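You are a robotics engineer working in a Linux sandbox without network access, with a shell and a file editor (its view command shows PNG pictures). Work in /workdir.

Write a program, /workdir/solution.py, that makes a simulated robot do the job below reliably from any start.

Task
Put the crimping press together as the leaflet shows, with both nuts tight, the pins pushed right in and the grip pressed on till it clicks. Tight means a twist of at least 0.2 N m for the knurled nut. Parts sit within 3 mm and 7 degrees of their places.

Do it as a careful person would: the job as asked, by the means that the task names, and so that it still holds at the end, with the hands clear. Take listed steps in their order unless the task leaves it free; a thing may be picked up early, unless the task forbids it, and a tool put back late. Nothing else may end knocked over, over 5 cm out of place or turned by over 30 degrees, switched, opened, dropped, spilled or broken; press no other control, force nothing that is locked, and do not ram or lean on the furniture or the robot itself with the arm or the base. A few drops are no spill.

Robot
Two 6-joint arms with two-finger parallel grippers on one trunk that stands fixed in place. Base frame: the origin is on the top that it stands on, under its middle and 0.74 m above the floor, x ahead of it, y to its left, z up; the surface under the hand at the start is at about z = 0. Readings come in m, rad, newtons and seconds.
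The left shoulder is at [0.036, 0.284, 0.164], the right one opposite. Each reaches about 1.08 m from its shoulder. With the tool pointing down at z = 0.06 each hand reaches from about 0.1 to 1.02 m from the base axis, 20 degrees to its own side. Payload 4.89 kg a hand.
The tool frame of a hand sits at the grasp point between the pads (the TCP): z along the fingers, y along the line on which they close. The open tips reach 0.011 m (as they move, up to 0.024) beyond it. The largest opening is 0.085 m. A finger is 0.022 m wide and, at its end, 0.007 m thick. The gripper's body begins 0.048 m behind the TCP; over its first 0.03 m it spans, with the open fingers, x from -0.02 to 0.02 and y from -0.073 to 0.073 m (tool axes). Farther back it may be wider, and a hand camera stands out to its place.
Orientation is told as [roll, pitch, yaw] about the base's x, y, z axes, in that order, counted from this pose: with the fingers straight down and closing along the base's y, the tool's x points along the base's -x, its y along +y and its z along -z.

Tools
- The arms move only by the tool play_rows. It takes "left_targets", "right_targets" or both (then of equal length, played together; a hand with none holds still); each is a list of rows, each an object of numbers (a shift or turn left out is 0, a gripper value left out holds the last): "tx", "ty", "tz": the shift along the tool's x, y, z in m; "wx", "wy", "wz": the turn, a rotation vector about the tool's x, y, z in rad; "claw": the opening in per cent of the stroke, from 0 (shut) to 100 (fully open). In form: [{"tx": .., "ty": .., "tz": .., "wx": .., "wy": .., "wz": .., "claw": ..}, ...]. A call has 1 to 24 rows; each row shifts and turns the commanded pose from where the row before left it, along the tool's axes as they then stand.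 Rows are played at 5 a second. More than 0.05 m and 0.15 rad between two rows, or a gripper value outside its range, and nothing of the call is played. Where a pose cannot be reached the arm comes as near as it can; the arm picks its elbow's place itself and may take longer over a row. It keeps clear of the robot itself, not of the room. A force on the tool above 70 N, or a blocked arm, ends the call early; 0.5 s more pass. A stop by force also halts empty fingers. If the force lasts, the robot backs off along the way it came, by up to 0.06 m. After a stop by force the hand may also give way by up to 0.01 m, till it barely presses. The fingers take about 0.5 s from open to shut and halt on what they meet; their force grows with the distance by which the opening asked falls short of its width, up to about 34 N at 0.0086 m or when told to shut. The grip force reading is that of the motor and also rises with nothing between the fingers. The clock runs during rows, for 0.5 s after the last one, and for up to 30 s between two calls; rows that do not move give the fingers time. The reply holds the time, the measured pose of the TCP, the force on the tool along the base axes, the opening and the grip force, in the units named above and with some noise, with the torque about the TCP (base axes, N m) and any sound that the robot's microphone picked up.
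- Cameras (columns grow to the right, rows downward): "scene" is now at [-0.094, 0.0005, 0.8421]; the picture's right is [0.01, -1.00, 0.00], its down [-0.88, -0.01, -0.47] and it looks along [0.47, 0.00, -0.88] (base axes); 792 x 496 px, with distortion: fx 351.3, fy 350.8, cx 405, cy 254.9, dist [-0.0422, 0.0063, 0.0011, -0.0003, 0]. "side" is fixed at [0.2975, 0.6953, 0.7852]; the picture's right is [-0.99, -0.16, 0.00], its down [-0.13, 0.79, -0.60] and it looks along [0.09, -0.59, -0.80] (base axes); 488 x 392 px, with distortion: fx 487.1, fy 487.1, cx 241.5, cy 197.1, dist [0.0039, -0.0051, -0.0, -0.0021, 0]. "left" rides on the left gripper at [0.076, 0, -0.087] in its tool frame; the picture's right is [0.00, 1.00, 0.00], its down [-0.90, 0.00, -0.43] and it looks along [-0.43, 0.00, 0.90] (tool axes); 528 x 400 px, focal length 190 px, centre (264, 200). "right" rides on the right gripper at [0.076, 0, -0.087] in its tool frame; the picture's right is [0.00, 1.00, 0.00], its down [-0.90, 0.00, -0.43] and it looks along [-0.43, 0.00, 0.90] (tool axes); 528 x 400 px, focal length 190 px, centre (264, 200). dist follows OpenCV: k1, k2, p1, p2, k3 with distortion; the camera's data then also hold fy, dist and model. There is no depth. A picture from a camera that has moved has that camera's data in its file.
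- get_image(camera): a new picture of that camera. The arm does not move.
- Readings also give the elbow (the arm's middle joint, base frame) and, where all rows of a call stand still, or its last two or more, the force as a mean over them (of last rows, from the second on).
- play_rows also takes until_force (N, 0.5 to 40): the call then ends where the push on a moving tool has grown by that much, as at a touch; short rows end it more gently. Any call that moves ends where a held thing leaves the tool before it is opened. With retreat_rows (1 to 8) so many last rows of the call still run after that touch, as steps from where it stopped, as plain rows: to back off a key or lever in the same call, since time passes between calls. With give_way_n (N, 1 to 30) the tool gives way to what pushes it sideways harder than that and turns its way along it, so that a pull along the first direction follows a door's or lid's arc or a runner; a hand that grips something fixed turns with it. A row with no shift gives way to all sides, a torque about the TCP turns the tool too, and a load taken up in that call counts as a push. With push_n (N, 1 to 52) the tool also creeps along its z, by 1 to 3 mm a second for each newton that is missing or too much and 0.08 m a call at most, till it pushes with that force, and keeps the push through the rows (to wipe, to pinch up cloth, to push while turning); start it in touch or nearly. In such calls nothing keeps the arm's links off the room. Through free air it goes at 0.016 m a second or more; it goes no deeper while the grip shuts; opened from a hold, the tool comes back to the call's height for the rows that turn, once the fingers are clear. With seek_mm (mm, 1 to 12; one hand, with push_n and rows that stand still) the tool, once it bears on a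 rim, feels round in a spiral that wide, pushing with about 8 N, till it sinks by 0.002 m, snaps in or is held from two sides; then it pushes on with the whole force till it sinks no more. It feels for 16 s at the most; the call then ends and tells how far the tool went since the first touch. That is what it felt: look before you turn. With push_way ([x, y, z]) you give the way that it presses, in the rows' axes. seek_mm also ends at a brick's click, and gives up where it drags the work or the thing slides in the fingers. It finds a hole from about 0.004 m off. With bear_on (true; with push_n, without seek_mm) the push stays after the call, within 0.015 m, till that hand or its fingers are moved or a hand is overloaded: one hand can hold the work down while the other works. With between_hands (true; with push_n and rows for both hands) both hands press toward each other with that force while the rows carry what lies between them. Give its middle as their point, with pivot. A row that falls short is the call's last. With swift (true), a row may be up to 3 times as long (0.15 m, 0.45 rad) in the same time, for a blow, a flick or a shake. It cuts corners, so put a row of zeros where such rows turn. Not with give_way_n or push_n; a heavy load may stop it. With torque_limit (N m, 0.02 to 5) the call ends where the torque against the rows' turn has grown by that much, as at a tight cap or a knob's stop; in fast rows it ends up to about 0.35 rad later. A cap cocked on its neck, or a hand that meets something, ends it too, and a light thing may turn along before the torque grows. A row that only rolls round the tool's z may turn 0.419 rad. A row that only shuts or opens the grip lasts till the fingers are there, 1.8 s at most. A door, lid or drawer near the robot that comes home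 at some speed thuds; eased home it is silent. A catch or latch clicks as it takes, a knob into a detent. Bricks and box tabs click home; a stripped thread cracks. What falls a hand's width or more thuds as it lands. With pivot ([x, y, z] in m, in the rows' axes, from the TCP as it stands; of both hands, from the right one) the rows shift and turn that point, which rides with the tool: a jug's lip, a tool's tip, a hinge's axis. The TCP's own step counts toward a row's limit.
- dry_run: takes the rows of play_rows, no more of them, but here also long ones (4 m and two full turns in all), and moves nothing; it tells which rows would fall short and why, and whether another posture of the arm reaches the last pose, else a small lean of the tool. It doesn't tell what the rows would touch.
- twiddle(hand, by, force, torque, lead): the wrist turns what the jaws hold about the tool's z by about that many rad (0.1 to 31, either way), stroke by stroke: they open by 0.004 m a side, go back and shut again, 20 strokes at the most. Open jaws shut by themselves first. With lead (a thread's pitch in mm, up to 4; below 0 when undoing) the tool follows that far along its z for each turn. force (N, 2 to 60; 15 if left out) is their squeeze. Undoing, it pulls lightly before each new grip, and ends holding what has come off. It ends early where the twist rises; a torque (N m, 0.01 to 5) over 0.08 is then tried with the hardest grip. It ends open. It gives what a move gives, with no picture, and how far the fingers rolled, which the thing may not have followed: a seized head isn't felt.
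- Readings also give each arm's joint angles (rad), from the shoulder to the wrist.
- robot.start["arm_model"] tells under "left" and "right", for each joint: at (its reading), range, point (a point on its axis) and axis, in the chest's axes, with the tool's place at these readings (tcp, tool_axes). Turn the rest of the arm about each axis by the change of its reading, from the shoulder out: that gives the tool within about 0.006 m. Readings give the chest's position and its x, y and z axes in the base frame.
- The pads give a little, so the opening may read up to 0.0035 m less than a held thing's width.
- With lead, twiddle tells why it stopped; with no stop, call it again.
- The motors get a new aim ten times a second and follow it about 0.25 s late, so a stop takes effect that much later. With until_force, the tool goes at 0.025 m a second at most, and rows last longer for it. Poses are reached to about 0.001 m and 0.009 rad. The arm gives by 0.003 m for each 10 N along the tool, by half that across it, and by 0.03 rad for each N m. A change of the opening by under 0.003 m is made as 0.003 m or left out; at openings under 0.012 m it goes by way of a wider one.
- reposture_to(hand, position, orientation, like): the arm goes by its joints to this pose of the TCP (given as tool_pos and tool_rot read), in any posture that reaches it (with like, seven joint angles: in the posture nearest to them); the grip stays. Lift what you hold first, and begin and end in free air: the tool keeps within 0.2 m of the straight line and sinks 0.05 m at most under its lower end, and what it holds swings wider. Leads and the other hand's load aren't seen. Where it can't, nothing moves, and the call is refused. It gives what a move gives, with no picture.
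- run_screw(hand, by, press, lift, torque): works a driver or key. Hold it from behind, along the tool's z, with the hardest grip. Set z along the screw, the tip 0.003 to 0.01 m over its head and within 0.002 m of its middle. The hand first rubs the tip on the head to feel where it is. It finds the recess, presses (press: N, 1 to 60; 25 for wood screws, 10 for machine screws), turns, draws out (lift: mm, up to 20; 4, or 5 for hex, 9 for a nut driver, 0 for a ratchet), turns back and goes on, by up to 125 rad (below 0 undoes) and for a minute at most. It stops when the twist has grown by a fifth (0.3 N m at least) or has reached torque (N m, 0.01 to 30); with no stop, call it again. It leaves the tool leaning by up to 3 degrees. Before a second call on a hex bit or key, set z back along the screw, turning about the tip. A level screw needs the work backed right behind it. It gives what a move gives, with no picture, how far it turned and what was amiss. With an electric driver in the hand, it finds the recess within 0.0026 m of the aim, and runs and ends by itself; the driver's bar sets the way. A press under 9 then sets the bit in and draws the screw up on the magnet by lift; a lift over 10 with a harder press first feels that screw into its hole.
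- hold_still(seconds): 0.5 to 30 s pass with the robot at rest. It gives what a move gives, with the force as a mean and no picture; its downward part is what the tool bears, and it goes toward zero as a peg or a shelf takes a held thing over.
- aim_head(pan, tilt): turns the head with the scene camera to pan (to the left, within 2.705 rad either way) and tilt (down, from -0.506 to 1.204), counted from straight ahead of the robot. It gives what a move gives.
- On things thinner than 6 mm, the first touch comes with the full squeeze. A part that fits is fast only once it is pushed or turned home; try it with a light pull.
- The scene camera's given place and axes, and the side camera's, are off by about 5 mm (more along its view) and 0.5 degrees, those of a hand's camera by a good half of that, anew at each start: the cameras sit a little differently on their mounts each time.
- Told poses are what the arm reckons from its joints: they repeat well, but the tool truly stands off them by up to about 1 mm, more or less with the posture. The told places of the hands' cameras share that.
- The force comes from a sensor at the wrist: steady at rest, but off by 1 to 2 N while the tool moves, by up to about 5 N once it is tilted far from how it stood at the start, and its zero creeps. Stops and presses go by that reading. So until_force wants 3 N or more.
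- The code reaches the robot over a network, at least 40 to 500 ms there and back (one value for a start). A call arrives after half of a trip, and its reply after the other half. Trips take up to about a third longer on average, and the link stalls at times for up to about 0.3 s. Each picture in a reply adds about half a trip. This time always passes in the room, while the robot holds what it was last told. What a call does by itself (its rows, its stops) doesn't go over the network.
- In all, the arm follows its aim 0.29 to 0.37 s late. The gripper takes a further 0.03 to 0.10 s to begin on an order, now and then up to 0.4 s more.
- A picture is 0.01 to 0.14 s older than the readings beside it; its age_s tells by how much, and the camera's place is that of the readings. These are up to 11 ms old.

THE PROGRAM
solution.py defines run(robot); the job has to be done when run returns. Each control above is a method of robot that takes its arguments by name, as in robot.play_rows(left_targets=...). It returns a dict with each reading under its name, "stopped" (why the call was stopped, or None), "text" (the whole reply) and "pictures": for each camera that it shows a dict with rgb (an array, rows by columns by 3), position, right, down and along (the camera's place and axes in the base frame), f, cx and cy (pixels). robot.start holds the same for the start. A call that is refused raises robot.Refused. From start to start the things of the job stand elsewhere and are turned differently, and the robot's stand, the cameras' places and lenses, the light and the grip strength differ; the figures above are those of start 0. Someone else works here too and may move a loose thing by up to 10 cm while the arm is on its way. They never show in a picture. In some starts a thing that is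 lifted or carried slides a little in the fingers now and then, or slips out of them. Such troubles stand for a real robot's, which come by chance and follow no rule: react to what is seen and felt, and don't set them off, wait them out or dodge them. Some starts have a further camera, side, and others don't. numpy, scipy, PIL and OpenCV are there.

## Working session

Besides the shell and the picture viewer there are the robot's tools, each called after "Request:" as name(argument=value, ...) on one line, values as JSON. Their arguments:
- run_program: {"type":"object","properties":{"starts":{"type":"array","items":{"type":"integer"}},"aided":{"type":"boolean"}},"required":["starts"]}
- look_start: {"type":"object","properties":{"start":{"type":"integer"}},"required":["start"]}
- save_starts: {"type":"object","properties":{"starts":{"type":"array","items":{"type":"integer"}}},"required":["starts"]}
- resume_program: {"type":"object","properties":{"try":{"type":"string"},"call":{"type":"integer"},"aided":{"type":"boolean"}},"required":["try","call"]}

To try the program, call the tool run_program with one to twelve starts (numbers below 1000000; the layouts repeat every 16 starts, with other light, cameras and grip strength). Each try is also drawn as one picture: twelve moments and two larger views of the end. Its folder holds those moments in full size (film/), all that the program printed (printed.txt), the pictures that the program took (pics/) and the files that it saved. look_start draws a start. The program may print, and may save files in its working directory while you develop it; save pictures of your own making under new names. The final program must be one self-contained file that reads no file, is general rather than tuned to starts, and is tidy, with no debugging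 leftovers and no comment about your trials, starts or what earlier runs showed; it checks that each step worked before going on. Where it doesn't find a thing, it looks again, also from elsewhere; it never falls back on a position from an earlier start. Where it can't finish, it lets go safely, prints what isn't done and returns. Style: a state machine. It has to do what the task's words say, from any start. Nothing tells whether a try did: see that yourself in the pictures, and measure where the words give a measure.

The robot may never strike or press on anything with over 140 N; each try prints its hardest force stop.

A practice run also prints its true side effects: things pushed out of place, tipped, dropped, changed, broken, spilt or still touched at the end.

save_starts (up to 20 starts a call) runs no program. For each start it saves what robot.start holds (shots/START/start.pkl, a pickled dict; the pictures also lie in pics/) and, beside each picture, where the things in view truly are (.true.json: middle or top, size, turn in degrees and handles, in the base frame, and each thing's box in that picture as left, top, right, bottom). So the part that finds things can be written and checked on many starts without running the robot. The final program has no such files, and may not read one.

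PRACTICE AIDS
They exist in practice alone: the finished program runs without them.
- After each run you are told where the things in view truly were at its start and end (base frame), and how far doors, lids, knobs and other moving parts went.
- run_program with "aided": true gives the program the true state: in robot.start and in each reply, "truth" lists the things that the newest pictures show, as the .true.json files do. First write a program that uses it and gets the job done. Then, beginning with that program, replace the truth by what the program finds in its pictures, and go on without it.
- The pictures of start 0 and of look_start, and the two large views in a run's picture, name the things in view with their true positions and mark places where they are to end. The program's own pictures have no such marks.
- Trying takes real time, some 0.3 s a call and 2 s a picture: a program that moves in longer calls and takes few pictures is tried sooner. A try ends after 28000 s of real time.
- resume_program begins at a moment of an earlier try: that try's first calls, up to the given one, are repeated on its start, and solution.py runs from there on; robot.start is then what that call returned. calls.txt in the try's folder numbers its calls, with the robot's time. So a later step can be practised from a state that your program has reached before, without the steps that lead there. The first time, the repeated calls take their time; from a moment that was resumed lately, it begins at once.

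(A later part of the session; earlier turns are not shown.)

```bash
cd /workdir && ls && ls runs | tail -20 && wc -l src/*.py && cat dev/e9.py
```

```text
dev
pics
runs
shots
solution.py
src
start0
tmp
008_start5
009_start5
010_start5
011_start5
012_start5
013_start5
014_start10
014_start2
014_start3
014_start6
014_start8
014_start9
015_start5
016_start5
017_start0
017_start15
017_start4
017_start6
017_start7
017_start8
   108 src/00_head.py
   116 src/10_shape.py
   121 src/20_kit.py
    81 src/25_steps.py
   133 src/30_hand.py
    85 src/40_world.py
   237 src/50_picture.py
   214 src/55_find.py
   282 src/60_arm.py
   185 src/65_plan.py
   163 src/70_watch.py
   139 src/75_fit.py
   308 src/80_job.py
  2172 total
_nuts = []
def _curve(arm, by, n):
    out = []
    for _ in range(n):
        T = arm.aim @ turn(by * Z) @ shift(z=PITCH * by / 6.283)
        arm.play([T] * 2)
        out.append(float(arm.read('wrist_torque')[2]))
    return out
def _regrip(arm, spin):
    arm.roll_to(spin, 0, 35.0); arm.set_opening(0)
def screw_down(arm, place):
    over = pose(place + (6.5 + tip_reach(26)) * Z, (swing(arm.aim[:3, 2], -Z) @ arm.aim)[:3, :3])
    arm.travel(shift(z=30) @ over, 35.0)
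    if arm.feel(over, 4.0, 5.0) > 2:
        raise Trouble('the fingers met something over the nut')
    spin = arm.spin
    for _ in range(10):
        arm.roll_to(2.9, PITCH, 35.0)
        arm.set_opening(0)
        if abs(arm.opening - 26) > 2.5:
            raise Trouble('the fingers missed the nut')
        reply = arm.roll_to(-2.9, PITCH, torque_limit=0.15)
        if reply['stopped']:
            break
    note('stroke', _, off(over, arm.pose), arm.opening, arm.read('wrist_force'), arm.read('wrist_torque'), arm.spin, arm.read('grasp_force'), arm.rig.heard)
    _nuts.append(1)
    _regrip(arm, 1.0)
    note('on', _curve(arm, 0.06, 12))
    if len(_nuts) == 1:
        _regrip(arm, 0.0)
        note('undo', _curve(arm, -0.04, 12))
        _regrip(arm, 1.0)
        note('on again', _curve(arm, 0.06, 14))
        arm.set_opening(35.0)
        reply = arm.rig.call('twiddle', hand=arm.side, by=5.0, force=60, torque=0.25, lead=PITCH)
        arm.aim = arm.pose
        note('twiddle', off(over, arm.pose), [l for l in reply['text'].split('\n') if not l.startswith(('left', 'right', 'chest', 'head'))])
    arm.set_opening(35.0)
    arm.roll_to(spin)
```

```bash
cd /workdir && cat src/75_fit.py
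```

```text
# ---------------------------------------------------------------- putting a held part in its place

HOVER = 6.0
PITCH, NUT_TORQUE = 1.25, 0.4


class Fitting:
    """The last stretch of a step: the tool pose with the part in its place, and the way there."""

    def __init__(self, arm, step, frame, delivery):
        self.arm, self.step, self.short, self.name = arm, step, delivery.short, step.kind.name
        self.way = frame[:3, :3] @ step.way
        self.goal = delivery.place @ inverse(arm.held_at)

    def at(self, back):
        return pose(-back * self.way) @ self.goal

    @property
    def start(self):
        return shift(z=HOVER) @ self.at(self.step.run) if self.step is LEAFLET[0] else self.at(self.step.run + HOVER)

    @property
    def left(self):
        """How far the part still is from its place."""
        return (self.goal - self.arm.pose)[:3, 3] @ self.way

    def follow_hand(self):
        """Take the sideways position to which the part has guided the hand as the true one."""
        self.goal = pose((self.arm.pose - self.at(self.left))[:3, 3]) @ self.goal

    def seek(self):
        self.arm.seek(self.way, 10.0)
        note('seek', self.arm.rig.reading['stopped'], 'left', round(self.left, 2), off(self.at(self.left), self.arm.pose))
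        self.follow_hand()

    def advance(self, back, force, step):
        """Go on up to that far from the place, or till something pushes back; tells whether it got there."""
        self.arm.feel(self.at(back), force, step, via=self.at((self.goal - self.arm.aim)[:3, 3] @ self.way))
        note('advance', back, 'left', round(self.left, 2), off(self.at(self.left), self.arm.pose), self.arm.read('wrist_force'), self.arm.read('wrist_torque'))
        return self.left < back + 1.5

    def thread(self, back):
        """Bring the part up to that far from its place, slowly at each rim, and feel for the way where it sticks."""
        stops = [b for entry in self.step.entries for b in (entry + 3, entry - 4) if b > back] + [back]
        for k, stop in enumerate(stops):
            remedies = [self.follow_hand, self.seek, self.seek]
            while self.left > stop + 1.5 and not self.advance(stop, 6.0, 2.0 if k % 2 or self.left - stop < 8 else 5.0):
                if not remedies:
                    raise Trouble(f'the {self.name} sticks {self.left:.0f} mm short of its place')
                remedies.pop(0)()
            if not k:
                self.arm.aim = self.arm.pose

    def level(self):
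        """Stand the die on the base before its slot and take it anew, so that it lies level in the fingers."""
        arm, width = self.arm, self.arm.held_width
        arm.feel(shift(z=-5) @ self.at(self.step.run), 3.0, 1.5)
        part, held = self.at(self.step.run) @ arm.held_at, arm.let_go()
        arm.set_opening(width + 5)
        arm.aim = arm.pose
        arm.set_opening(0)
        part[:2, 3] += (arm.pose - self.at(self.step.run))[:2, 3]
        arm.take(held, inverse(arm.pose) @ part)
        note('level', off(self.at(self.step.run), arm.pose), arm.read('wrist_force'))
        self.goal = shift(z=arm.pose[2, 3] - self.goal[2, 3] + 0.15) @ self.goal

    def push_home(self, push):
        """Push till the part bears; tells whether it is home."""
        arm = self.arm
        self.advance(min(self.step.slack, self.left) - 3 - push / 2.5, push, 1.2)
        bears = arm.rig.reading['stopped'] or -arm.read('wrist_force') @ self.way > 4
        if not arm.rig.reading['stopped']:
            arm.move(arm.pose)
        return bears and self.left < self.step.slack + 2.5

    def put(self):
        """Bring the part home, or as near as the hand may go."""
        step = self.step
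        if isinstance(step, Rest):
            self.advance(self.short or -25, 3.0, 2.0)
            return
        if step.kind is DIE:
            self.level()
        self.thread(self.short or step.slack + 4)
        if not self.short and not any(self.push_home(more * step.push) for more in (1.0, 1.4)):
            raise Trouble(f'the {self.name} stopped {self.left - step.slack:.1f} mm short of its place')

    def back_out(self):
        """Draw the part back to the start; tells whether it came."""
        return self.arm.feel(self.at(self.step.run + HOVER * (self.step.kind is not DIE)), 15.0) < 3


def screw_down(arm, place):
    """Run a nut that stands on its stud down to its place in long strokes, and tighten it."""
    over = pose(place + (6.5 + tip_reach(26)) * Z, (swing(arm.aim[:3, 2], -Z) @ arm.aim)[:3, :3])
    arm.travel(shift(z=30) @ over, 35.0)
    if arm.feel(over, 4.0, 5.0) > 2:
        raise Trouble('the fingers met something over the nut')
    spin = arm.spin
    for _ in range(10):
        arm.roll_to(2.9, PITCH, 35.0)
        arm.set_opening(0)
        if abs(arm.opening - 26) > 2.5:
            raise Trouble('the fingers missed the nut')
        reply = arm.roll_to(-2.9, PITCH, torque_limit=0.15)
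        note('stroke', off(over, arm.pose), arm.opening, arm.read('wrist_force'), arm.read('wrist_torque'), arm.read('joint angles')[-1], reply['stopped'], arm.rig.heard)
        if reply['stopped']:
            break
    for _ in range(5):
        arm.play([pose(over[:3, 3], arm.aim[:3, :3])] * 2, 35.0)
        reply = arm.rig.call('twiddle', hand=arm.side, by=31.0, force=20, torque=NUT_TORQUE, lead=PITCH)
        arm.aim = arm.pose
        note('twiddle', off(over, arm.pose), [l for l in reply['text'].split('\n') if not l.startswith(('left', 'right', 'chest', 'head'))])
        if 'torque asked' in reply['text']:
            arm.roll_to(spin)
            return
    raise Trouble('the nut does not get tight')


def press_on(arm, place, way):
    """Push the grip along its rod with the side of the shut fingers, till it clicks."""
    down, end = unit(way * way[2] - Z), place - GRIP.shape.corners[:, 2].max() * way
    arm.set_opening(0)
    touches = [pose(end - 11 * way + (8 - tip_reach(0)) * down, np.column_stack([s * way, cross(down, s * way), down]))
               for s in SIDES]
    for touch in sorted(touches, key=lambda T: twist(T, arm.aim)):
        start = pose(-14 * way) @ touch
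        poses = arm.route(arm.aim, start, 0)
        if poses:
            arm.follow(poses)
            for force in (22.0, 28.0):
                arm.feel(pose(11 * way) @ touch, force, 1.2)
                note('press', off(touch, arm.pose), arm.read('wrist_force'), arm.rig.reading['stopped'], arm.rig.heard)
                arm.move(start)
                if re.search('snap|click', arm.rig.heard):
                    return
    raise Trouble('the grip does not click')
```

```bash
cd /workdir && cat src/80_job.py
```

```text
# ---------------------------------------------------------------- the job, as a state machine

PATIENCE, SURVEYS, TRIES = 14, 4, 3
GLANCES = [(0.0, 1.1), (0.4, 1.0), (-0.4, 1.0), (0.0, 0.8)]


class State(enum.Enum):
    (FIND_BASE, SURVEY, CHOOSE, APPROACH, PICK, ALIGN, INSERT, RELEASE, CHECK, SECURE,
     RECOVER, SLIPPED, BACK_OUT, REPLAN, SEARCH, FINISH, DONE) = range(17)


class Job:
    """Each state is a method that does its part and names the next state."""

    def __init__(self, robot):
        self.rig = Rig(robot)
        self.world = self.rig.world = World(np.eye(4), [arm.linkage.foot for arm in self.rig.arms])
        self.planner = Planner(self.rig)
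        self.watch = Watch(self.rig, self.planner)
        self.todo, self.rounds, self.base_is_known = list(LEAFLET), 0, False
        self.arm = self.rig.arms[0]
        self.thing = self.step = self.grasp = self.delivery = self.fitting = self.spot = None
        self.is_released = self.is_secured = False
        self.setbacks = self.surveys = self.tries = 0

    def run(self, state=State.FIND_BASE):
        while state is not State.DONE and self.setbacks < PATIENCE + 12:
            try:
                state = getattr(self, state.name.lower())()
            except (Trouble, ValueError) as trouble:
                print(f'{state.name}: {trouble}')
                self.setbacks += 1
                state = State.RECOVER
        print('not done: ' + ', '.join(step.kind.name for step in self.todo) if self.todo else 'the press is assembled')

    # ------------------------------------------------------------ finding

    def find_base(self):
        shot = self.rig.robot.start['pictures']['scene']
        if self.setbacks:
            pan, tilt = GLANCES[self.setbacks - 1]
            self.rig.call('aim_head', pan=pan, tilt=tilt)
            shot = self.rig.call('get_image', camera='scene')['pictures']['scene']
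        frame = find_base(shot)
        if frame is None:
            raise Trouble('the base of the press is not in sight')
        self.world.frame = frame
        return State.SURVEY

    def survey(self):
        self.rounds, self.surveys = self.rounds + 1, self.surveys + self.base_is_known
        for arm in self.rig.arms:
            if arm.opening < STROKE - 3:
                arm.park()
                arm.set_opening(STROKE)
        pictures = self.watch.survey(self.rounds - 1)
        if not self.base_is_known:
            frame = calibrate(self.world.frame, pictures)
            if frame is None:
                raise Trouble('the base of the press is not where it seemed to be')
            self.world.frame, self.base_is_known = frame, True
        self.watch.update(pictures)
        note('survey', self.world.frame[:3, 3], 'lacks', [k.name for k in KINDS if self.world.lacks(k)])
        return State.CHOOSE

    def search(self):
        """Look round the spot where a part was last known."""
        self.setbacks += 1
        arm = min(self.rig.arms, key=lambda arm: np.linalg.norm(arm.linkage.foot - self.spot) - 100 * (arm is self.arm))
        marks = self.spot * (1, 1, 0) + lattice(20, 40, 40, 0)
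        marks[:, 2] = self.world.ground(marks) + 15
        self.watch.update(self.watch.look_round(arm, marks, 3, ranges=(220, 280)))
        note('search', self.spot, 'lacks', [k.name for k in KINDS if self.world.lacks(k)])
        return State.CHOOSE

    # ------------------------------------------------------------ one step of the leaflet

    def choose(self):
        if not self.todo or self.setbacks > PATIENCE:
            return State.FINISH
        step, self.is_released, self.is_secured, self.tries = self.todo[0], False, False, 0
        things = sorted(self.world.loose([step.kind]), key=lambda t: distance(t.pose, self.world.frame @ step.place))
        if self.world.lacks(step.kind) and self.surveys < (1 if things else SURVEYS):
            return State.SURVEY
        if not things:
            print(f'the {step.kind.name} is not to be found')
            return State.FINISH
        for self.thing, self.step, ceiling in self.planner.options(things, step):
            self.grasp = self.planner.grasp(self.thing, self.step, ceiling=ceiling)
            if self.grasp:
                self.arm, self.delivery = self.grasp.arm, self.grasp.delivery
                return State.APPROACH
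        self.rig.lift_bars()
        self.spot = self.thing.centre
        print(f'there is no way to take the {step.kind.name} as it seems to lie')
        self.world.forget(self.thing)
        return State.SEARCH

    def approach(self):
        """Go over the part and see just how it lies; from two sides unless it plainly lies flat."""
        arm, thing = self.arm, self.thing
        hover, pictures = self.grasp.pick @ shift(z=-BACK_OFF), []
        arm.other.park()
        if thing.way_out is not None:
            arm.travel(hover, self.grasp.opening)
            return State.PICK
        if not thing.flat or thing.kind is PIVOT_PIN or self.setbacks:
            pictures += self.watch.look_at(arm, thing.marks, [(hover @ CAMERA)[:3, 3]], skip=[thing], near=hover)
        arm.travel(hover, self.grasp.opening, rest=2)
        pictures.append(self.watch.look(arm))
        guess = self.watch.refit(thing, pictures)
        note('refit', len(pictures), round(guess.evidence), round(guess.share, 2), guess.centre - thing.centre, round(angle(guess.pose[:3, 2], thing.pose[:3, 2]) / DEG, 1), guess.flat)
        if guess.share < (thing.kind.sure if self.setbacks else thing.kind.plain):
            print(f'the {thing.kind.name} is not where it was')
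            self.spot = thing.centre
            if self.setbacks:
                self.world.forget(thing)
            return State.SEARCH
        change = guess.pose @ inverse(thing.pose)
        if thing.kind.round:
            change = pose(guess.centre) @ swing(thing.pose[:3, 2], guess.pose[:3, 2]) @ pose(-thing.centre)
        thing.pose, thing.flat = change @ thing.pose, thing.flat and guess.flat
        grasp = self.grasp._replace(pick=change @ self.grasp.pick)
        if twist(change, np.eye(4)) > 4 * DEG or not self.planner.pick_cost(thing, grasp.hold, grasp.pick):
            grasp = self.planner.grasp(thing, self.step, [arm])
            if not grasp:
                self.setbacks += 1
                return State.CHOOSE
        self.grasp, self.delivery = grasp, grasp.delivery
        if distance(arm.aim, grasp.pick @ shift(z=-BACK_OFF)) > 12 or twist(arm.aim, grasp.pick) > 4 * DEG:
            arm.travel(grasp.pick @ shift(z=-BACK_OFF), grasp.opening)
        return State.PICK

    def pick(self):
        arm, thing, hold, pick = self.arm, self.thing, self.grasp.hold, self.grasp.pick
        arm.move(pick @ shift(z=-BACK_OFF + 14), opening=self.grasp.opening)
        if arm.feel(pick, 4.0, 5.0) > 2:
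            raise Trouble(f'the fingers met something over the {thing.kind.name}')
        arm.set_opening(0)
        note('grip', round(arm.opening, 1), hold.width, off(pick, arm.pose), arm.read('wrist_force'), arm.read('grasp_force'))
        if abs(arm.opening - hold.width) > 2.5:
            raise Trouble(f'the fingers missed the {thing.kind.name}')
        seen = inverse(arm.pose) @ pick
        arm.take(thing, shift(seen[0, 3], 0, seen[2, 3]) @ turn(turn_of(seen) * Y) @ inverse(hold.tool))
        self.world.things.remove(thing)
        if arm.feel(pose(35 * Z if thing.way_out is None else thing.way_out) @ arm.aim, 20.0, 5.0) > 5:
            self.world.things.append(arm.let_go())
            raise Trouble(f'the {thing.kind.name} does not come free')
        return State.ALIGN

    def align(self):
        """Carry the part to the start of its way, and measure how it stands to the press."""
        arm, step, frame = self.arm, self.step, self.world.frame
        arm.travel(shift(z=4) @ Fitting(arm, step, frame, self.delivery).start, rest=2)
        if not isinstance(step, Rest):
            frame, held_at = self.watch.measure_hold(arm, self.tries > 0 or not self.thing.flat)
            has_slid = distance(held_at, arm.held_at) > 3.5 or twist(held_at, arm.held_at) > 4 * DEG
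            arm.held_at = held_at
            if has_slid:
                print(f'the {step.kind.name} has slid in the fingers')
                delivery = self.planner.delivery(arm, step, arm.hold)
                if not delivery:
                    return State.REPLAN
                self.delivery = delivery
        fitting = Fitting(arm, step, frame, self.delivery._replace(place=frame @ inverse(self.world.frame) @ self.delivery.place))
        if twist(arm.aim, fitting.start) > 2 * DEG:
            arm.travel(fitting.start, rest=1)
        else:
            arm.move(fitting.start, rest=1)
        self.fitting, self.spot = fitting, (fitting.goal @ arm.held_at)[:3, 3]
        return State.INSERT

    def insert(self):
        self.rig.heard = ''
        self.fitting.put()
        self.is_secured = not self.step.slack
        self.spot = (self.fitting.goal @ self.arm.held_at)[:3, 3]
        return State.RELEASE

    def release(self):
        """Open the fingers and draw the hand back; the part is taken to be in its place till it is looked at."""
        arm, thing = self.arm, self.arm.let_go()
        thing.pose, thing.flat, thing.way_out = self.delivery.place, True, None
        self.fitting, self.is_released = None, not isinstance(self.step, Rest)
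        self.world.things += [thing] * self.is_released
        arm.set_opening(arm.held_width + LET_GO)
        arm.move(arm.aim @ shift(z=-45), 12, rest=2)
        return State.CHECK if self.is_released else State.SEARCH

    def check(self):
        """See whether the part is in its place; from more sides where the first look leaves a doubt."""
        thing, step, arm = self.thing, self.step, self.arm
        pictures = [self.watch.look(arm)]
        allowed = 4.0 + step.slack * (not self.is_secured)
        short, share = self.watch.check(thing, step, pictures)
        if share < thing.kind.sure or short > allowed or self.setbacks and not self.is_secured:
            pictures += self.watch.look_round(arm, thing.marks, 2, skip=[thing])
            short, share = self.watch.check(thing, step, pictures)
        if share < thing.kind.sure * (0.3 if self.is_secured else 1):
            print(f'the {step.kind.name} is not in its place')
            self.world.things.remove(thing)
            self.is_released = False
            return State.SEARCH
        if short > allowed or not (self.is_secured or step.drop or step.slack):
            print(f'the {step.kind.name} has to be put in anew')
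            way = self.world.frame[:3, :3] @ step.way
            thing.pose = pose(-short * way) @ thing.pose
            thing.way_out = (short - step.run - HOVER * (step.kind is not DIE)) * way
            self.setbacks += 1
            return State.CHOOSE
        if step.slack and not self.is_secured:
            return State.SECURE
        print(f'the {step.kind.name} is in')
        thing.fitted = True
        self.rig.lift_bars()
        self.todo.pop(0)
        self.setbacks = self.surveys = 0
        return State.CHOOSE

    def secure(self):
        if self.step.kind is NUT:
            screw_down(self.arm, self.spot)
        else:
            press_on(self.arm, self.spot, self.world.frame[:3, :3] @ self.step.way)
        self.is_secured = True
        self.arm.move(self.arm.aim @ shift(z=-45), 12, rest=2)
        return State.CHECK

    # ------------------------------------------------------------ when something goes wrong

    def recover(self):
        """Sort out what the hand holds after a trouble, and get it clear."""
        arm = self.arm
        if not self.base_is_known:
            return State.FIND_BASE if self.setbacks <= len(GLANCES) else State.FINISH
        if self.setbacks > PATIENCE + 8:
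            return State.FINISH
        if arm.has_slipped:
            return State.SLIPPED
        if arm.held:
            return State.BACK_OUT if self.fitting else State.REPLAN
        if self.grasp and arm.opening < self.grasp.opening:
            arm.set_opening(self.grasp.opening)
        for each in self.rig.arms:
            each.come_clear()
        if self.is_released and not self.thing.fitted:
            return State.CHECK
        if self.grasp is None or self.thing.fitted:
            return State.CHOOSE
        if self.setbacks > 2:
            arm.barred.append(self.grasp.pick)
        self.spot = self.thing.centre
        return State.SEARCH

    def slipped(self):
        """The part has left the fingers, or is barely held.  Over its place it may have fallen into it."""
        arm, place = self.arm, self.delivery.place[:3, 3]
        last = apply(arm.pose @ arm.held_at, arm.held.shape.middle)
        if self.fitting or np.linalg.norm((last - place)[:2]) < 25 and arm.opening < 2.5:
            self.spot = self.spot if self.fitting else place
            return State.RELEASE
        if arm.opening > 2.5:
            arm.held_width = arm.opening
            return State.REPLAN
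        arm.let_go()
        arm.set_opening(self.grasp.opening)
        self.spot = last
        return State.SEARCH

    def back_out(self):
        if not self.fitting.back_out():
            return State.RELEASE
        self.fitting, self.tries = None, self.tries + 1
        return State.ALIGN if self.tries < TRIES else State.REPLAN

    def replan(self):
        """Find another way to bring the held part to its place, else set it down."""
        arm, step = self.arm, self.todo[0]
        self.tries += 1
        arm.barred += [self.delivery.place @ inverse(arm.held_at)] * (self.tries > 1)
        self.thing.pose = arm.pose @ arm.held_at
        for step in [step] * (self.tries < TRIES) + self.planner.rests(self.thing, step):
            delivery = self.planner.delivery(arm, step, arm.hold)
            if delivery:
                self.step, self.delivery = step, delivery
                return State.ALIGN
        self.rig.lift_bars()
        self.step, self.tries = self.todo[0], 0
        raise Trouble(f'there is no place for the {self.thing.kind.name}')

    def finish(self):
        """Put down what is still held, and take the hands away."""
        for arm in self.rig.arms:
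            if arm.held:
                arm.let_go()
                arm.feel(shift(z=-250) @ arm.aim, 4.0, 5.0)
                arm.set_opening(arm.opening + LET_GO)
                arm.move(arm.aim @ shift(z=-45), 12)
        for arm in self.rig.arms if self.base_is_known else ():
            arm.come_clear()
            arm.park()
        return State.DONE


def run(robot):
    Job(robot).run()
```

```bash
cd /workdir && cat tmp/t8.py tmp/g0.py tmp/g1.py; cat dev/mk.py dev/hook.py
```

```text
exec(open('dev/lib.py').read())
for s in map(int,sys.argv[1:]):
    G=pickle.load(open(f'tmp/cal{s}.pkl','rb'))[0]; rig=Rig(FakeRobot(s)); w=rig.world=World(G,FEET); w.things=found(s); P=Planner(rig)
    print('start',s)
    for st in LEAFLET:
        t=time.time(); loose=[t for t in w.things if t.kind is st.kind and not t.fitted]
        if not loose: continue
        th=loose[0]; g=P.grasp(th,st); tag=''
        if not g:
            for i,r in enumerate(P.rests(th,st)):
                g=P.grasp(th,r); tag=f'REGRASP{i}'
                if g: break
        if not g: print('  ',st.kind.name,'NONE',th.centre,round(time.time()-t,1))
        else:
            end=g.delivery.place@g.hold.tool
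            if len(sys.argv)<4 or g.cost>8 or tag: print(f"   {st.kind.name:15s} {tag} {g.arm.side[0]} cost {g.cost:.1f} hold {g.hold.cost:.1f} w{g.hold.width:.0f}+{g.opening-g.hold.width:.0f} pick lean {lean_of(g.pick)/DEG:.0f} yaw {heading(-g.pick[:3,0])/DEG:.0f} | end lean {lean_of(end)/DEG:.0f} yaw {heading(-end[:3,0])/DEG:.0f} short {g.delivery.short} dc {g.delivery.cost:.1f} t {time.time()-t:.1f} at {th.centre.round()}",flush=True)
        th.pose=G@st.place; th.fitted=True
exec(open('/workdir/dev/lib.py').read())
import collections
R=recs('017_start0'); r=R[-1]; rig=r.rig; P=Planner(rig); w=r.world
R=[x for x in R if x.world.loose([PUNCH])]; r=R[-1]; rig=r.rig; P=Planner(rig); w=r.world
th=w.loose([PUNCH])[0]; print(inverse(w.frame)@th.pose, th.flat)
step=LEAFLET[9]
for st in [step]+P.rests(th,step):
    c=collections.Counter(); ex=[]
    for floor,cost,arm,k,pick in P.candidates(th,st,rig.arms):
        hold=holds_of(PUNCH)[k]
        aw=[P.arm_cost(arm,T) for T in (pick,pick@shift(z=-BACK_OFF),shift(z=35)@pick)]
        if None in aw: c[arm.side,'arm']+=1; continue
        t=P.pick_cost(th,hold,pick)
        if not t:
            near=placed(pick,hand_balls(round(hold.width+6)))
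            g={n:round(s.gap(T,near,30),1) for n,s,T in [('room',ROOM,w.frame),('hold',HOLDERS,w.frame),('board',BOARD,w.frame),('table',TABLE,w.frame)]}
            c[arm.side,'pick',min(g,key=g.get)]+=1; ex.append((min(g.values()),g,round(lean_of(pick)/DEG),hold.width,hold.cost)); continue
        d=P.delivery(arm,st,hold)
        c[arm.side,'ok' if d else 'deliv', round(floor)]+=1
    print(type(st).__name__,dict(c)); print(*sorted(ex,key=lambda e:-e[0])[:3],sep='\n')
exec(open('/workdir/dev/lib.py').read())
r=[x for x in recs('017_start7') if x.call==356][0]; rig=r.rig; P=Planner(rig); w=r.world; W=Watch(rig,P)
arm=r.arm; th=[t for t in w.things if t.kind is PIVOT_PIN][0]
print('hand gap',arm.hand_gap(arm.aim,arm.opening),arm.arm_gaps(arm.aim,arm.neighbours()),arm.linkage.solve(arm.aim,False))
bodies=w.bodies([TABLE,BOARD,th])+arm.other.screen
for a in rig.arms:
  for T in itertools.islice(P.views(a,th.centre,[],a.aim,(160,200,260),bodies),6):
    t=time.time(); way=a.route(a.aim,T,a.opening)
    print(a.side,T[:3,3],a.linkage.solve(T),way and len(way),round(time.time()-t,1))
print()
r=[x for x in recs('017_start7') if x.call==331][0]; rig=r.rig; P=Planner(rig); w=r.world
th=[t for t in w.things if t.kind is PIVOT_PIN][0]
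for t in w.things: t.fitted = t.fitted or t.kind is LEVER
print(inverse(w.frame)@th.pose,[ (t.kind.name,t.centre.round()) for t in w.loose()])
import collections
for arm in rig.arms:
    c=collections.Counter()
    for floor,cost,_,k,pick in P.candidates(th,LEAFLET[15],[arm]):
        if floor>16: break
        hold=holds_of(th.kind)[k]
        aw=[P.arm_cost(arm,T) for T in (pick,pick@shift(z=-BACK_OFF),shift(z=35)@pick)]
        if None in aw: c['arm']+=1; continue
        t=P.pick_cost(th,hold,pick)
        if not t: c['pick']+=1; continue
        d=P.delivery(arm,LEAFLET[15],hold)
        if not d: c['deliv']+=1; continue
        c['ok']+=1
        if c['ok']<6: print(arm.side,round(floor,1),round(cost,1),np.round(aw,1),t,round(d.cost,1),hold.cost,round(lean_of(pick)/DEG),pick[:3,0])
    print(c)
#!/usr/bin/env python3
"""mk.py [run_dir done] [stop=N] [extra.py]: build solution.py with the dev hook; prints the call to resume from."""
import sys,glob,pickle,base64,ast
a=sys.argv[1:]; s=''.join(open(f).read() for f in sorted(glob.glob('/workdir/src/*.py')))+open('/workdir/dev/hook.py').read()
for x in [x for x in a if x.startswith('stop=')]: s=s.replace('STOP_AT = 99','STOP_AT = '+x[5:]); a.remove(x)
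for x in [x for x in a if x.startswith('skip=')]: s=s.replace('SKIP = []','SKIP = ['+x[5:]+']'); a.remove(x)
for x in [x for x in a if x.endswith('.py')]: s+='\n'+open(x).read(); a.remove(x)
if a:
    d=glob.glob(f'/workdir/runs/{a[0]}*')[0]; snaps=[k for k in pickle.load(open(d+'/dev.pkl','rb'))['snaps'] if k['done']==int(a[1])]
    k=snaps[int(a[2]) if len(a)>2 else 0]
    s=s.replace('RESUME = None','RESUME = '+repr(base64.b64encode(pickle.dumps(k)).decode())); print(d,'call',k['calls'])
ast.parse(s); open('/workdir/solution.py','w').write(s); print(s.count('\n'),'lines')


# ---- dev hook
import pickle, time, base64, traceback
np.set_printoptions(precision=2, suppress=True, linewidth=250)
RESUME = None
STOP_AT = 99
SKIP = []
PATIENCE = 7
_job = None
def note(*a): print(f'  [{_job.rig.calls} {_job.rig.reading["clock"]:.0f}s]', *a)
def off(A, B):
    D = inverse(A) @ B
    return f'<{D[:3, 3]} {(turn_of(D) * 1000).round().astype(int)}>'
def snapshot(job):
    kk = {k: i for i, k in enumerate(KINDS)}
    return dict(frame=job.world.frame, things=[(kk[t.kind], t.pose, t.flat, t.fitted) for t in job.world.things],
                mounts=[a.mount.pose for a in job.rig.arms], done=LEAFLET.index(job.todo[0]) if job.todo else 17, rounds=job.rounds,
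                held=[(kk[a.held.kind], a.held_at) if a.held else None for a in job.rig.arms],
                aims=[a.aim for a in job.rig.arms], calls=job.rig.calls, model=job.model)
_call, _look, _choose = Rig.call, Arm.look, Job.choose
_log, _looks, _snaps = [], [], []
def call(self, name, **kw):
    self.calls += 1
    t = time.time()
    r = _call(self, name, **kw)
    _log.append((self.calls, name, {k: v for k, v in kw.items() if 'targets' not in k}, r['text'], self.reading['clock'], time.time() - t))
    if r.get('truth') is not None and name == 'get_image': self.truth = r['truth']
    return r
def look(self):
    p = _look(self)
    tr = getattr(self.rig, 'truth', None)
    _looks.append(dict(side=self.side, tool=p.tool, opening=p.opening, state=getattr(_job, 'now', None), truth=tr, target=_job.thing and KINDS.index(_job.thing.kind), poses=[a.pose for a in self.rig.arms], openings=[a.opening for a in self.rig.arms], **snapshot(_job)))
    if tr and self.held:
        try:
            T = p.tool @ self.held_at; c = apply(T, self.held.shape.middle)
            t = min((t for t in (tr['things'] if isinstance(tr, dict) else tr) if t['name'] == self.held.kind.name), key=lambda t: np.linalg.norm(1000 * np.array(t['centre']) - c))
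            note('TRUE held', (1000 * np.array(t['centre']) - c) @ p.tool[:3, :3], 'tilt', t['tilt'], round(angle(T[:3, 2], Z) / DEG, 1))
        except Exception: pass
    return p
def choose(self):
    _snaps.append(snapshot(self))
    if self.todo and LEAFLET.index(self.todo[0]) >= STOP_AT: return State.DONE
    s = _choose(self)
    if s is State.APPROACH:
        g = self.grasp
        note('==', self.thing.kind.name, 'REST' * isinstance(self.step, Rest), g.arm.side, f'cost {g.cost:.1f} hold {g.hold.cost:.1f} lean {lean_of(g.pick) / DEG:.0f}->{lean_of(g.delivery.place @ g.hold.tool) / DEG:.0f} short {g.delivery.short}', self.thing.centre.round())
    return s
Rig.call, Arm.look, Job.choose, Rig.calls = call, look, choose, 0
def _tag(name):
    f = getattr(Job, name)
    def g(self):
        self.now = name
        return f(self)
    setattr(Job, name, g)
for _s in State:
    if hasattr(Job, _s.name.lower()): _tag(_s.name.lower())
_run = Job.run
def run(robot):
    global _job
    t0, state = time.time(), State.FIND_BASE
    snap = pickle.loads(base64.b64decode(RESUME)) if RESUME and robot.start['clock'] > 5 else None
    if snap: robot.start.update(snap['model'])
    job = _job = Job(robot)
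    job.model = {k: robot.start[k] for k in ('arm_model', 'chest position')}
    if snap:
        job.world.frame, job.rounds, job.rig.calls, state = snap['frame'], snap['rounds'], snap['calls'], State.CHOOSE
        for k, T, flat, fitted in snap['things']:
            job.world.things.append(Thing(KINDS[k], T, flat)); job.world.things[-1].fitted = fitted
        for a, m, aim in zip(job.rig.arms, snap['mounts'], snap['aims']): a.mount.pose, a.aim = m, aim
        job.todo, job.base_is_known = job.todo[snap['done']:], True
    if not snap: job.todo = [s for s in job.todo if s.kind not in SKIP]
    try: _run(job, state)
    except Exception: traceback.print_exc(); print(traceback.format_exc()[-1500:])
    pickle.dump(dict(looks=_looks, snaps=_snaps, log=_log), open('dev.pkl', 'wb'))
    print('clock', job.rig.reading['clock'], 'real', round(time.time() - t0), 'cpu', round(time.process_time()))
```

```bash
cd /workdir && cat src/65_plan.py
```

```text
# ---------------------------------------------------------------- choosing grasps and views

Hold = namedtuple('Hold', 'cost tool width')
Grasp = namedtuple('Grasp', 'cost arm hold pick opening delivery')
Delivery = namedtuple('Delivery', 'cost place short')
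Delivery.__doc__ = "The part's pose in its place, and how far short of it the hand has to let go."
BACK_OFF, LET_GO = 58.0, 7.0


def lean_cost(T, less=0.0):
    """Upright is best; a lean that lowers the camera is worst."""
    lean = np.maximum(lean_of(T) - less, 0)
    return 2 * lean + 3 * lean ** 2 + 2 * np.clip(-T[..., 2, 0], 0, lean)


@functools.lru_cache(None)
def holds_of(kind):
    """Tool poses in the part's frame; those of a round part count for any turn about its axis."""
    holds = []
    for site in kind.sites:
        first = -Z if abs(site.closing[2]) < 0.1 else unit(cross(site.closing, Y))
        for closing in [site.closing] + [-site.closing] * (not kind.round):
            level = pose(site.centre, np.column_stack([cross(closing, first), closing, first]))
            depths = [(depth, 0.6 * k) for k, depth in enumerate(site.depths)] + [(2.0, 4.0)]
            offsets = [(0, 0)] + [(s * offset, cost) for offset, cost in ((5.5, 1.4), (8, 5)) for s in SIDES]
            for pitch, (depth, shallow), (offset, aside) in itertools.product(np.arange(-170, 181, 10), depths, offsets):
                tool = level @ turn(pitch * DEG * Y) @ shift(offset, 0, depth - tip_reach(site.width))
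                holds.append(Hold(site.cost + shallow + aside, tool, site.width))
    return holds


@functools.lru_cache(None)
def hold_is_sound(kind, k):
    """Whether only the pads touch the part."""
    hold = holds_of(kind)[k]
    return kind.shape.gap(inverse(hold.tool), hand_balls(round(hold.width + 2)), 1.0) > 0.2


def tightness(gap):
    return max(4.0 - gap, 0) ** 2 / 3


class Planner:
    """Chooses the arm, the hold and the poses that take a part to a place."""

    def __init__(self, rig):
        self.rig, self.world = rig, rig.world

    def arm_cost(self, arm, T):
        """How awkward a tool pose is for an arm; None where it cannot take it."""
        room, own = arm.arm_gaps(T, arm.neighbours(parked=True))
        if min(room, own) < arm.MARGIN + 3 or any(distance(T, B) < 60 and twist(T, B) < 0.25 for B in arm.barred):
            return None
        return max(45 - own, 0) / 12 + max(abs(arm.linkage.solve(T)[5]) - 2.0, 0) * 3

    def delivery(self, arm, step, hold):
        """The best way to bring a part so held to its place; or None."""
        world, best = self.world, None
        way = world.frame[:3, :3] @ step.way
        places = step.places(world.frame, hold.tool)
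        tools = places @ hold.tool
        costs = lean_cost(tools) + 1.2 * (1 + tools[:, :3, 0] @ world.frame[:3, 0])
        for k in np.argsort(costs):
            if best and costs[k] >= best.cost:
                break
            ends = [pose(-back * way) @ tools[k] for back in (step.drop, step.run + 10)]
            awkward = [self.arm_cost(arm, T) for T in ends] if lean_of(tools[k]) <= step.lean + 0.01 else [None]
            if None in awkward:
                continue
            gap, short = 9.0, None
            for back in np.r_[np.arange(step.run + 10, step.drop, -8), np.arange(step.drop, 0, -2), 0]:
                here = world.gap(placed(pose(-back * way) @ tools[k], hand_balls(round(hold.width + LET_GO))), least=5.0)
                if here < (0.8 if back <= 0 or back > step.drop else 2.0):
                    break
                gap, short = min(gap, here), back
            if short is not None and short <= step.drop:
                cost = costs[k] + max(awkward) + short / 20 + tightness(gap) / 3
                if not best or cost < best.cost:
                    best = Delivery(cost, places[k], short)
        return best

    def pick_cost(self, thing, hold, pick):
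        """The cost and the opening for taking a thing at a tool pose; or None."""
        options = []
        for spare in (11, 6):
            balls, gap = hand_balls(round(hold.width + spare)), 4.0
            for back in (0, 7, 15, 25, BACK_OFF):
                near = placed(pick @ shift(z=-back), balls)
                gap = min(self.world.gap(near, [thing], gap), thing.shape.gap(thing.pose, near, gap) + 1.0)
                if gap < 1.2:
                    break
            else:
                options.append((tightness(gap) + (11 - spare) / 5, hold.width + spare))
                if gap > 3:
                    break
        return min(options, default=None)

    def candidates(self, thing, step, arms):
        """Ways to take a thing, (least cost, cost of the pick's pose, arm, number of the hold, tool pose), best first."""
        kind, world = thing.kind, self.world
        holds = holds_of(kind)
        tools = np.array([hold.tool for hold in holds])
        picks = variants(kind, thing.pose)[:, None] @ tools
        finals = variants(kind, world.frame @ step.place)[:, None] @ tools
        tips = np.array([box((-11, 11), np.array([-10, 10]) + hold.width / 2 * np.array([-1, 1]), [tip_reach(hold.width)])
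                         for hold in holds])
        tips = tips @ picks[..., :3, :3].swapaxes(2, 3) + picks[..., None, :3, 3]
        possible = ((lean_of(picks) < 62 * DEG) & (lean_of(finals).min(0) < step.lean + step.slant + 0.01)
                    & ((tips[..., 2] - world.ground(tips)).min(2) > 1.2))
        costs = []
        for arm in arms:
            away = (thing.centre - arm.linkage.foot) * (1, 1, 0)
            cost = (np.array([hold.cost for hold in holds]) + 1.3 * lean_cost(picks) + np.linalg.norm(away) / 200
                    + 0.6 * (1 + picks[..., :3, 0] @ unit(away + 300 * X)))
            if len(arms) == 1:
                cost = cost + 1.5 * np.linalg.norm(picks[..., :3, :3] - arm.aim[:3, :3], axis=(2, 3))
            costs.append(np.where(possible, cost, np.inf))
        floor = np.array(costs) + lean_cost(finals, step.slant).min(0)
        for a, v, k in zip(*np.unravel_index(np.argsort(floor, None)[:np.isfinite(floor).sum()], floor.shape)):
            if hold_is_sound(kind, k):
                yield floor[a, v, k], costs[a][v, k], arms[a], k, picks[v, k]

    def grasp(self, thing, step, arms=None, ceiling=40.0):
        """The cheapest grasp of a thing that serves a step; or None."""
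        best, deliveries, blocked, patience = None, {}, set(), 60
        for floor, cost, arm, k, pick in self.candidates(thing, step, arms or self.rig.arms):
            if floor > (best.cost - 0.2 if best else ceiling) or not patience:
                break
            hold, bearing = holds_of(thing.kind)[k], (arm, *np.r_[pick[:3, :3].ravel() * 20, pick[:3, 3] / 15].round())
            if bearing in blocked or deliveries.get((arm, k), True) is None:
                continue
            awkward = [self.arm_cost(arm, T) for T in (pick, pick @ shift(z=-BACK_OFF), shift(z=35) @ pick)]
            if None in awkward:
                blocked.add(bearing)
                continue
            patience -= best is not None
            taking = self.pick_cost(thing, hold, pick)
            if not taking or best and floor + max(awkward) + taking[0] > best.cost:
                continue
            if (arm, k) not in deliveries:
                deliveries[arm, k] = self.delivery(arm, step, hold)
            if deliveries[arm, k]:
                cost += max(awkward) + taking[0] + deliveries[arm, k].cost
                if cost < (best.cost if best else ceiling):
                    best = Grasp(cost, arm, hold, pick, taking[1], deliveries[arm, k])
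        return best

    def rests(self, thing, step):
        """Ways to set a part down on a free spot of the board, those that turn it most as the step needs it first."""
        kind, world = thing.kind, self.world

        def merit(spot):
            centre = (world.frame @ spot)[:3, 3]
            room = world.gap(np.array([[*centre + 20 * Z, 0.0]]), [thing, BOARD, TABLE], 200.0) - kind.shape.radius
            return min(room, 60) - abs(spot[0, 3] - 10) / 10 - np.linalg.norm(centre - thing.centre) / 25

        spots = sorted((shift(x, y, BOARD_TOP) for x in range(-70, 101, 20) for y in range(-330, 331, 20)), key=merit)
        other_spot = next(spot for spot in spots[::-1] if distance(spot, spots[-1]) > 120)
        rests = [Rest(kind, spot, down) for down, _ in kind.downs for spot in (spots[-1], other_spot)]
        return sorted((rest for rest in rests if rest.is_steady), key=lambda rest: step.tilt_of(rest.place))

    def options(self, things, step):
        """Things and steps with a ceiling for their cost: straight to the place if that is easy, else by way of a rest."""
        yield from ((thing, step, 16.0) for thing in things)
        for thing in things:
            rests = self.rests(thing, step)
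            better = [rest for rest in rests if step.tilt_of(rest.place) < step.tilt_of(thing.pose) - 40 * DEG]
            yield from ((thing, way, 40.0) for way in better + [step] + rests[len(better):])

    def views(self, arm, marks, earlier, near, ranges, bodies):
        """Tool poses from which the camera sees some points well and from another side than the earlier eyes, best first."""
        options, centre = [], marks.mean(0)
        for yaw, slant in itertools.product(np.arange(0, 360, 20) * DEG, np.array([8, 25, 42, 55, 68]) * DEG):
            sight = np.sin(slant) * np.array([np.cos(yaw), np.sin(yaw), 0]) - np.cos(slant) * Z
            shown = in_sight(marks, centre - max(ranges) * sight, bodies).mean()
            alike = sum(max(55 * DEG - angle(sight, centre - eye), 0) for eye in earlier)
            for reach in ranges if shown > 0.2 else ():
                T = pose(centre - reach * sight) @ hanging(yaw, 20 * DEG - slant) @ pose(-CAMERA[:3, 3])
                options.append((twist(T, near) + 9 * alike + reach / 60 + 2 * abs(slant - 36 * DEG) - 8 * shown, T))
        for _, T in sorted(options, key=lambda option: option[0]):
            awkward = self.arm_cost(arm, T)
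            if awkward is not None and awkward < 2.4:
                yield T
```

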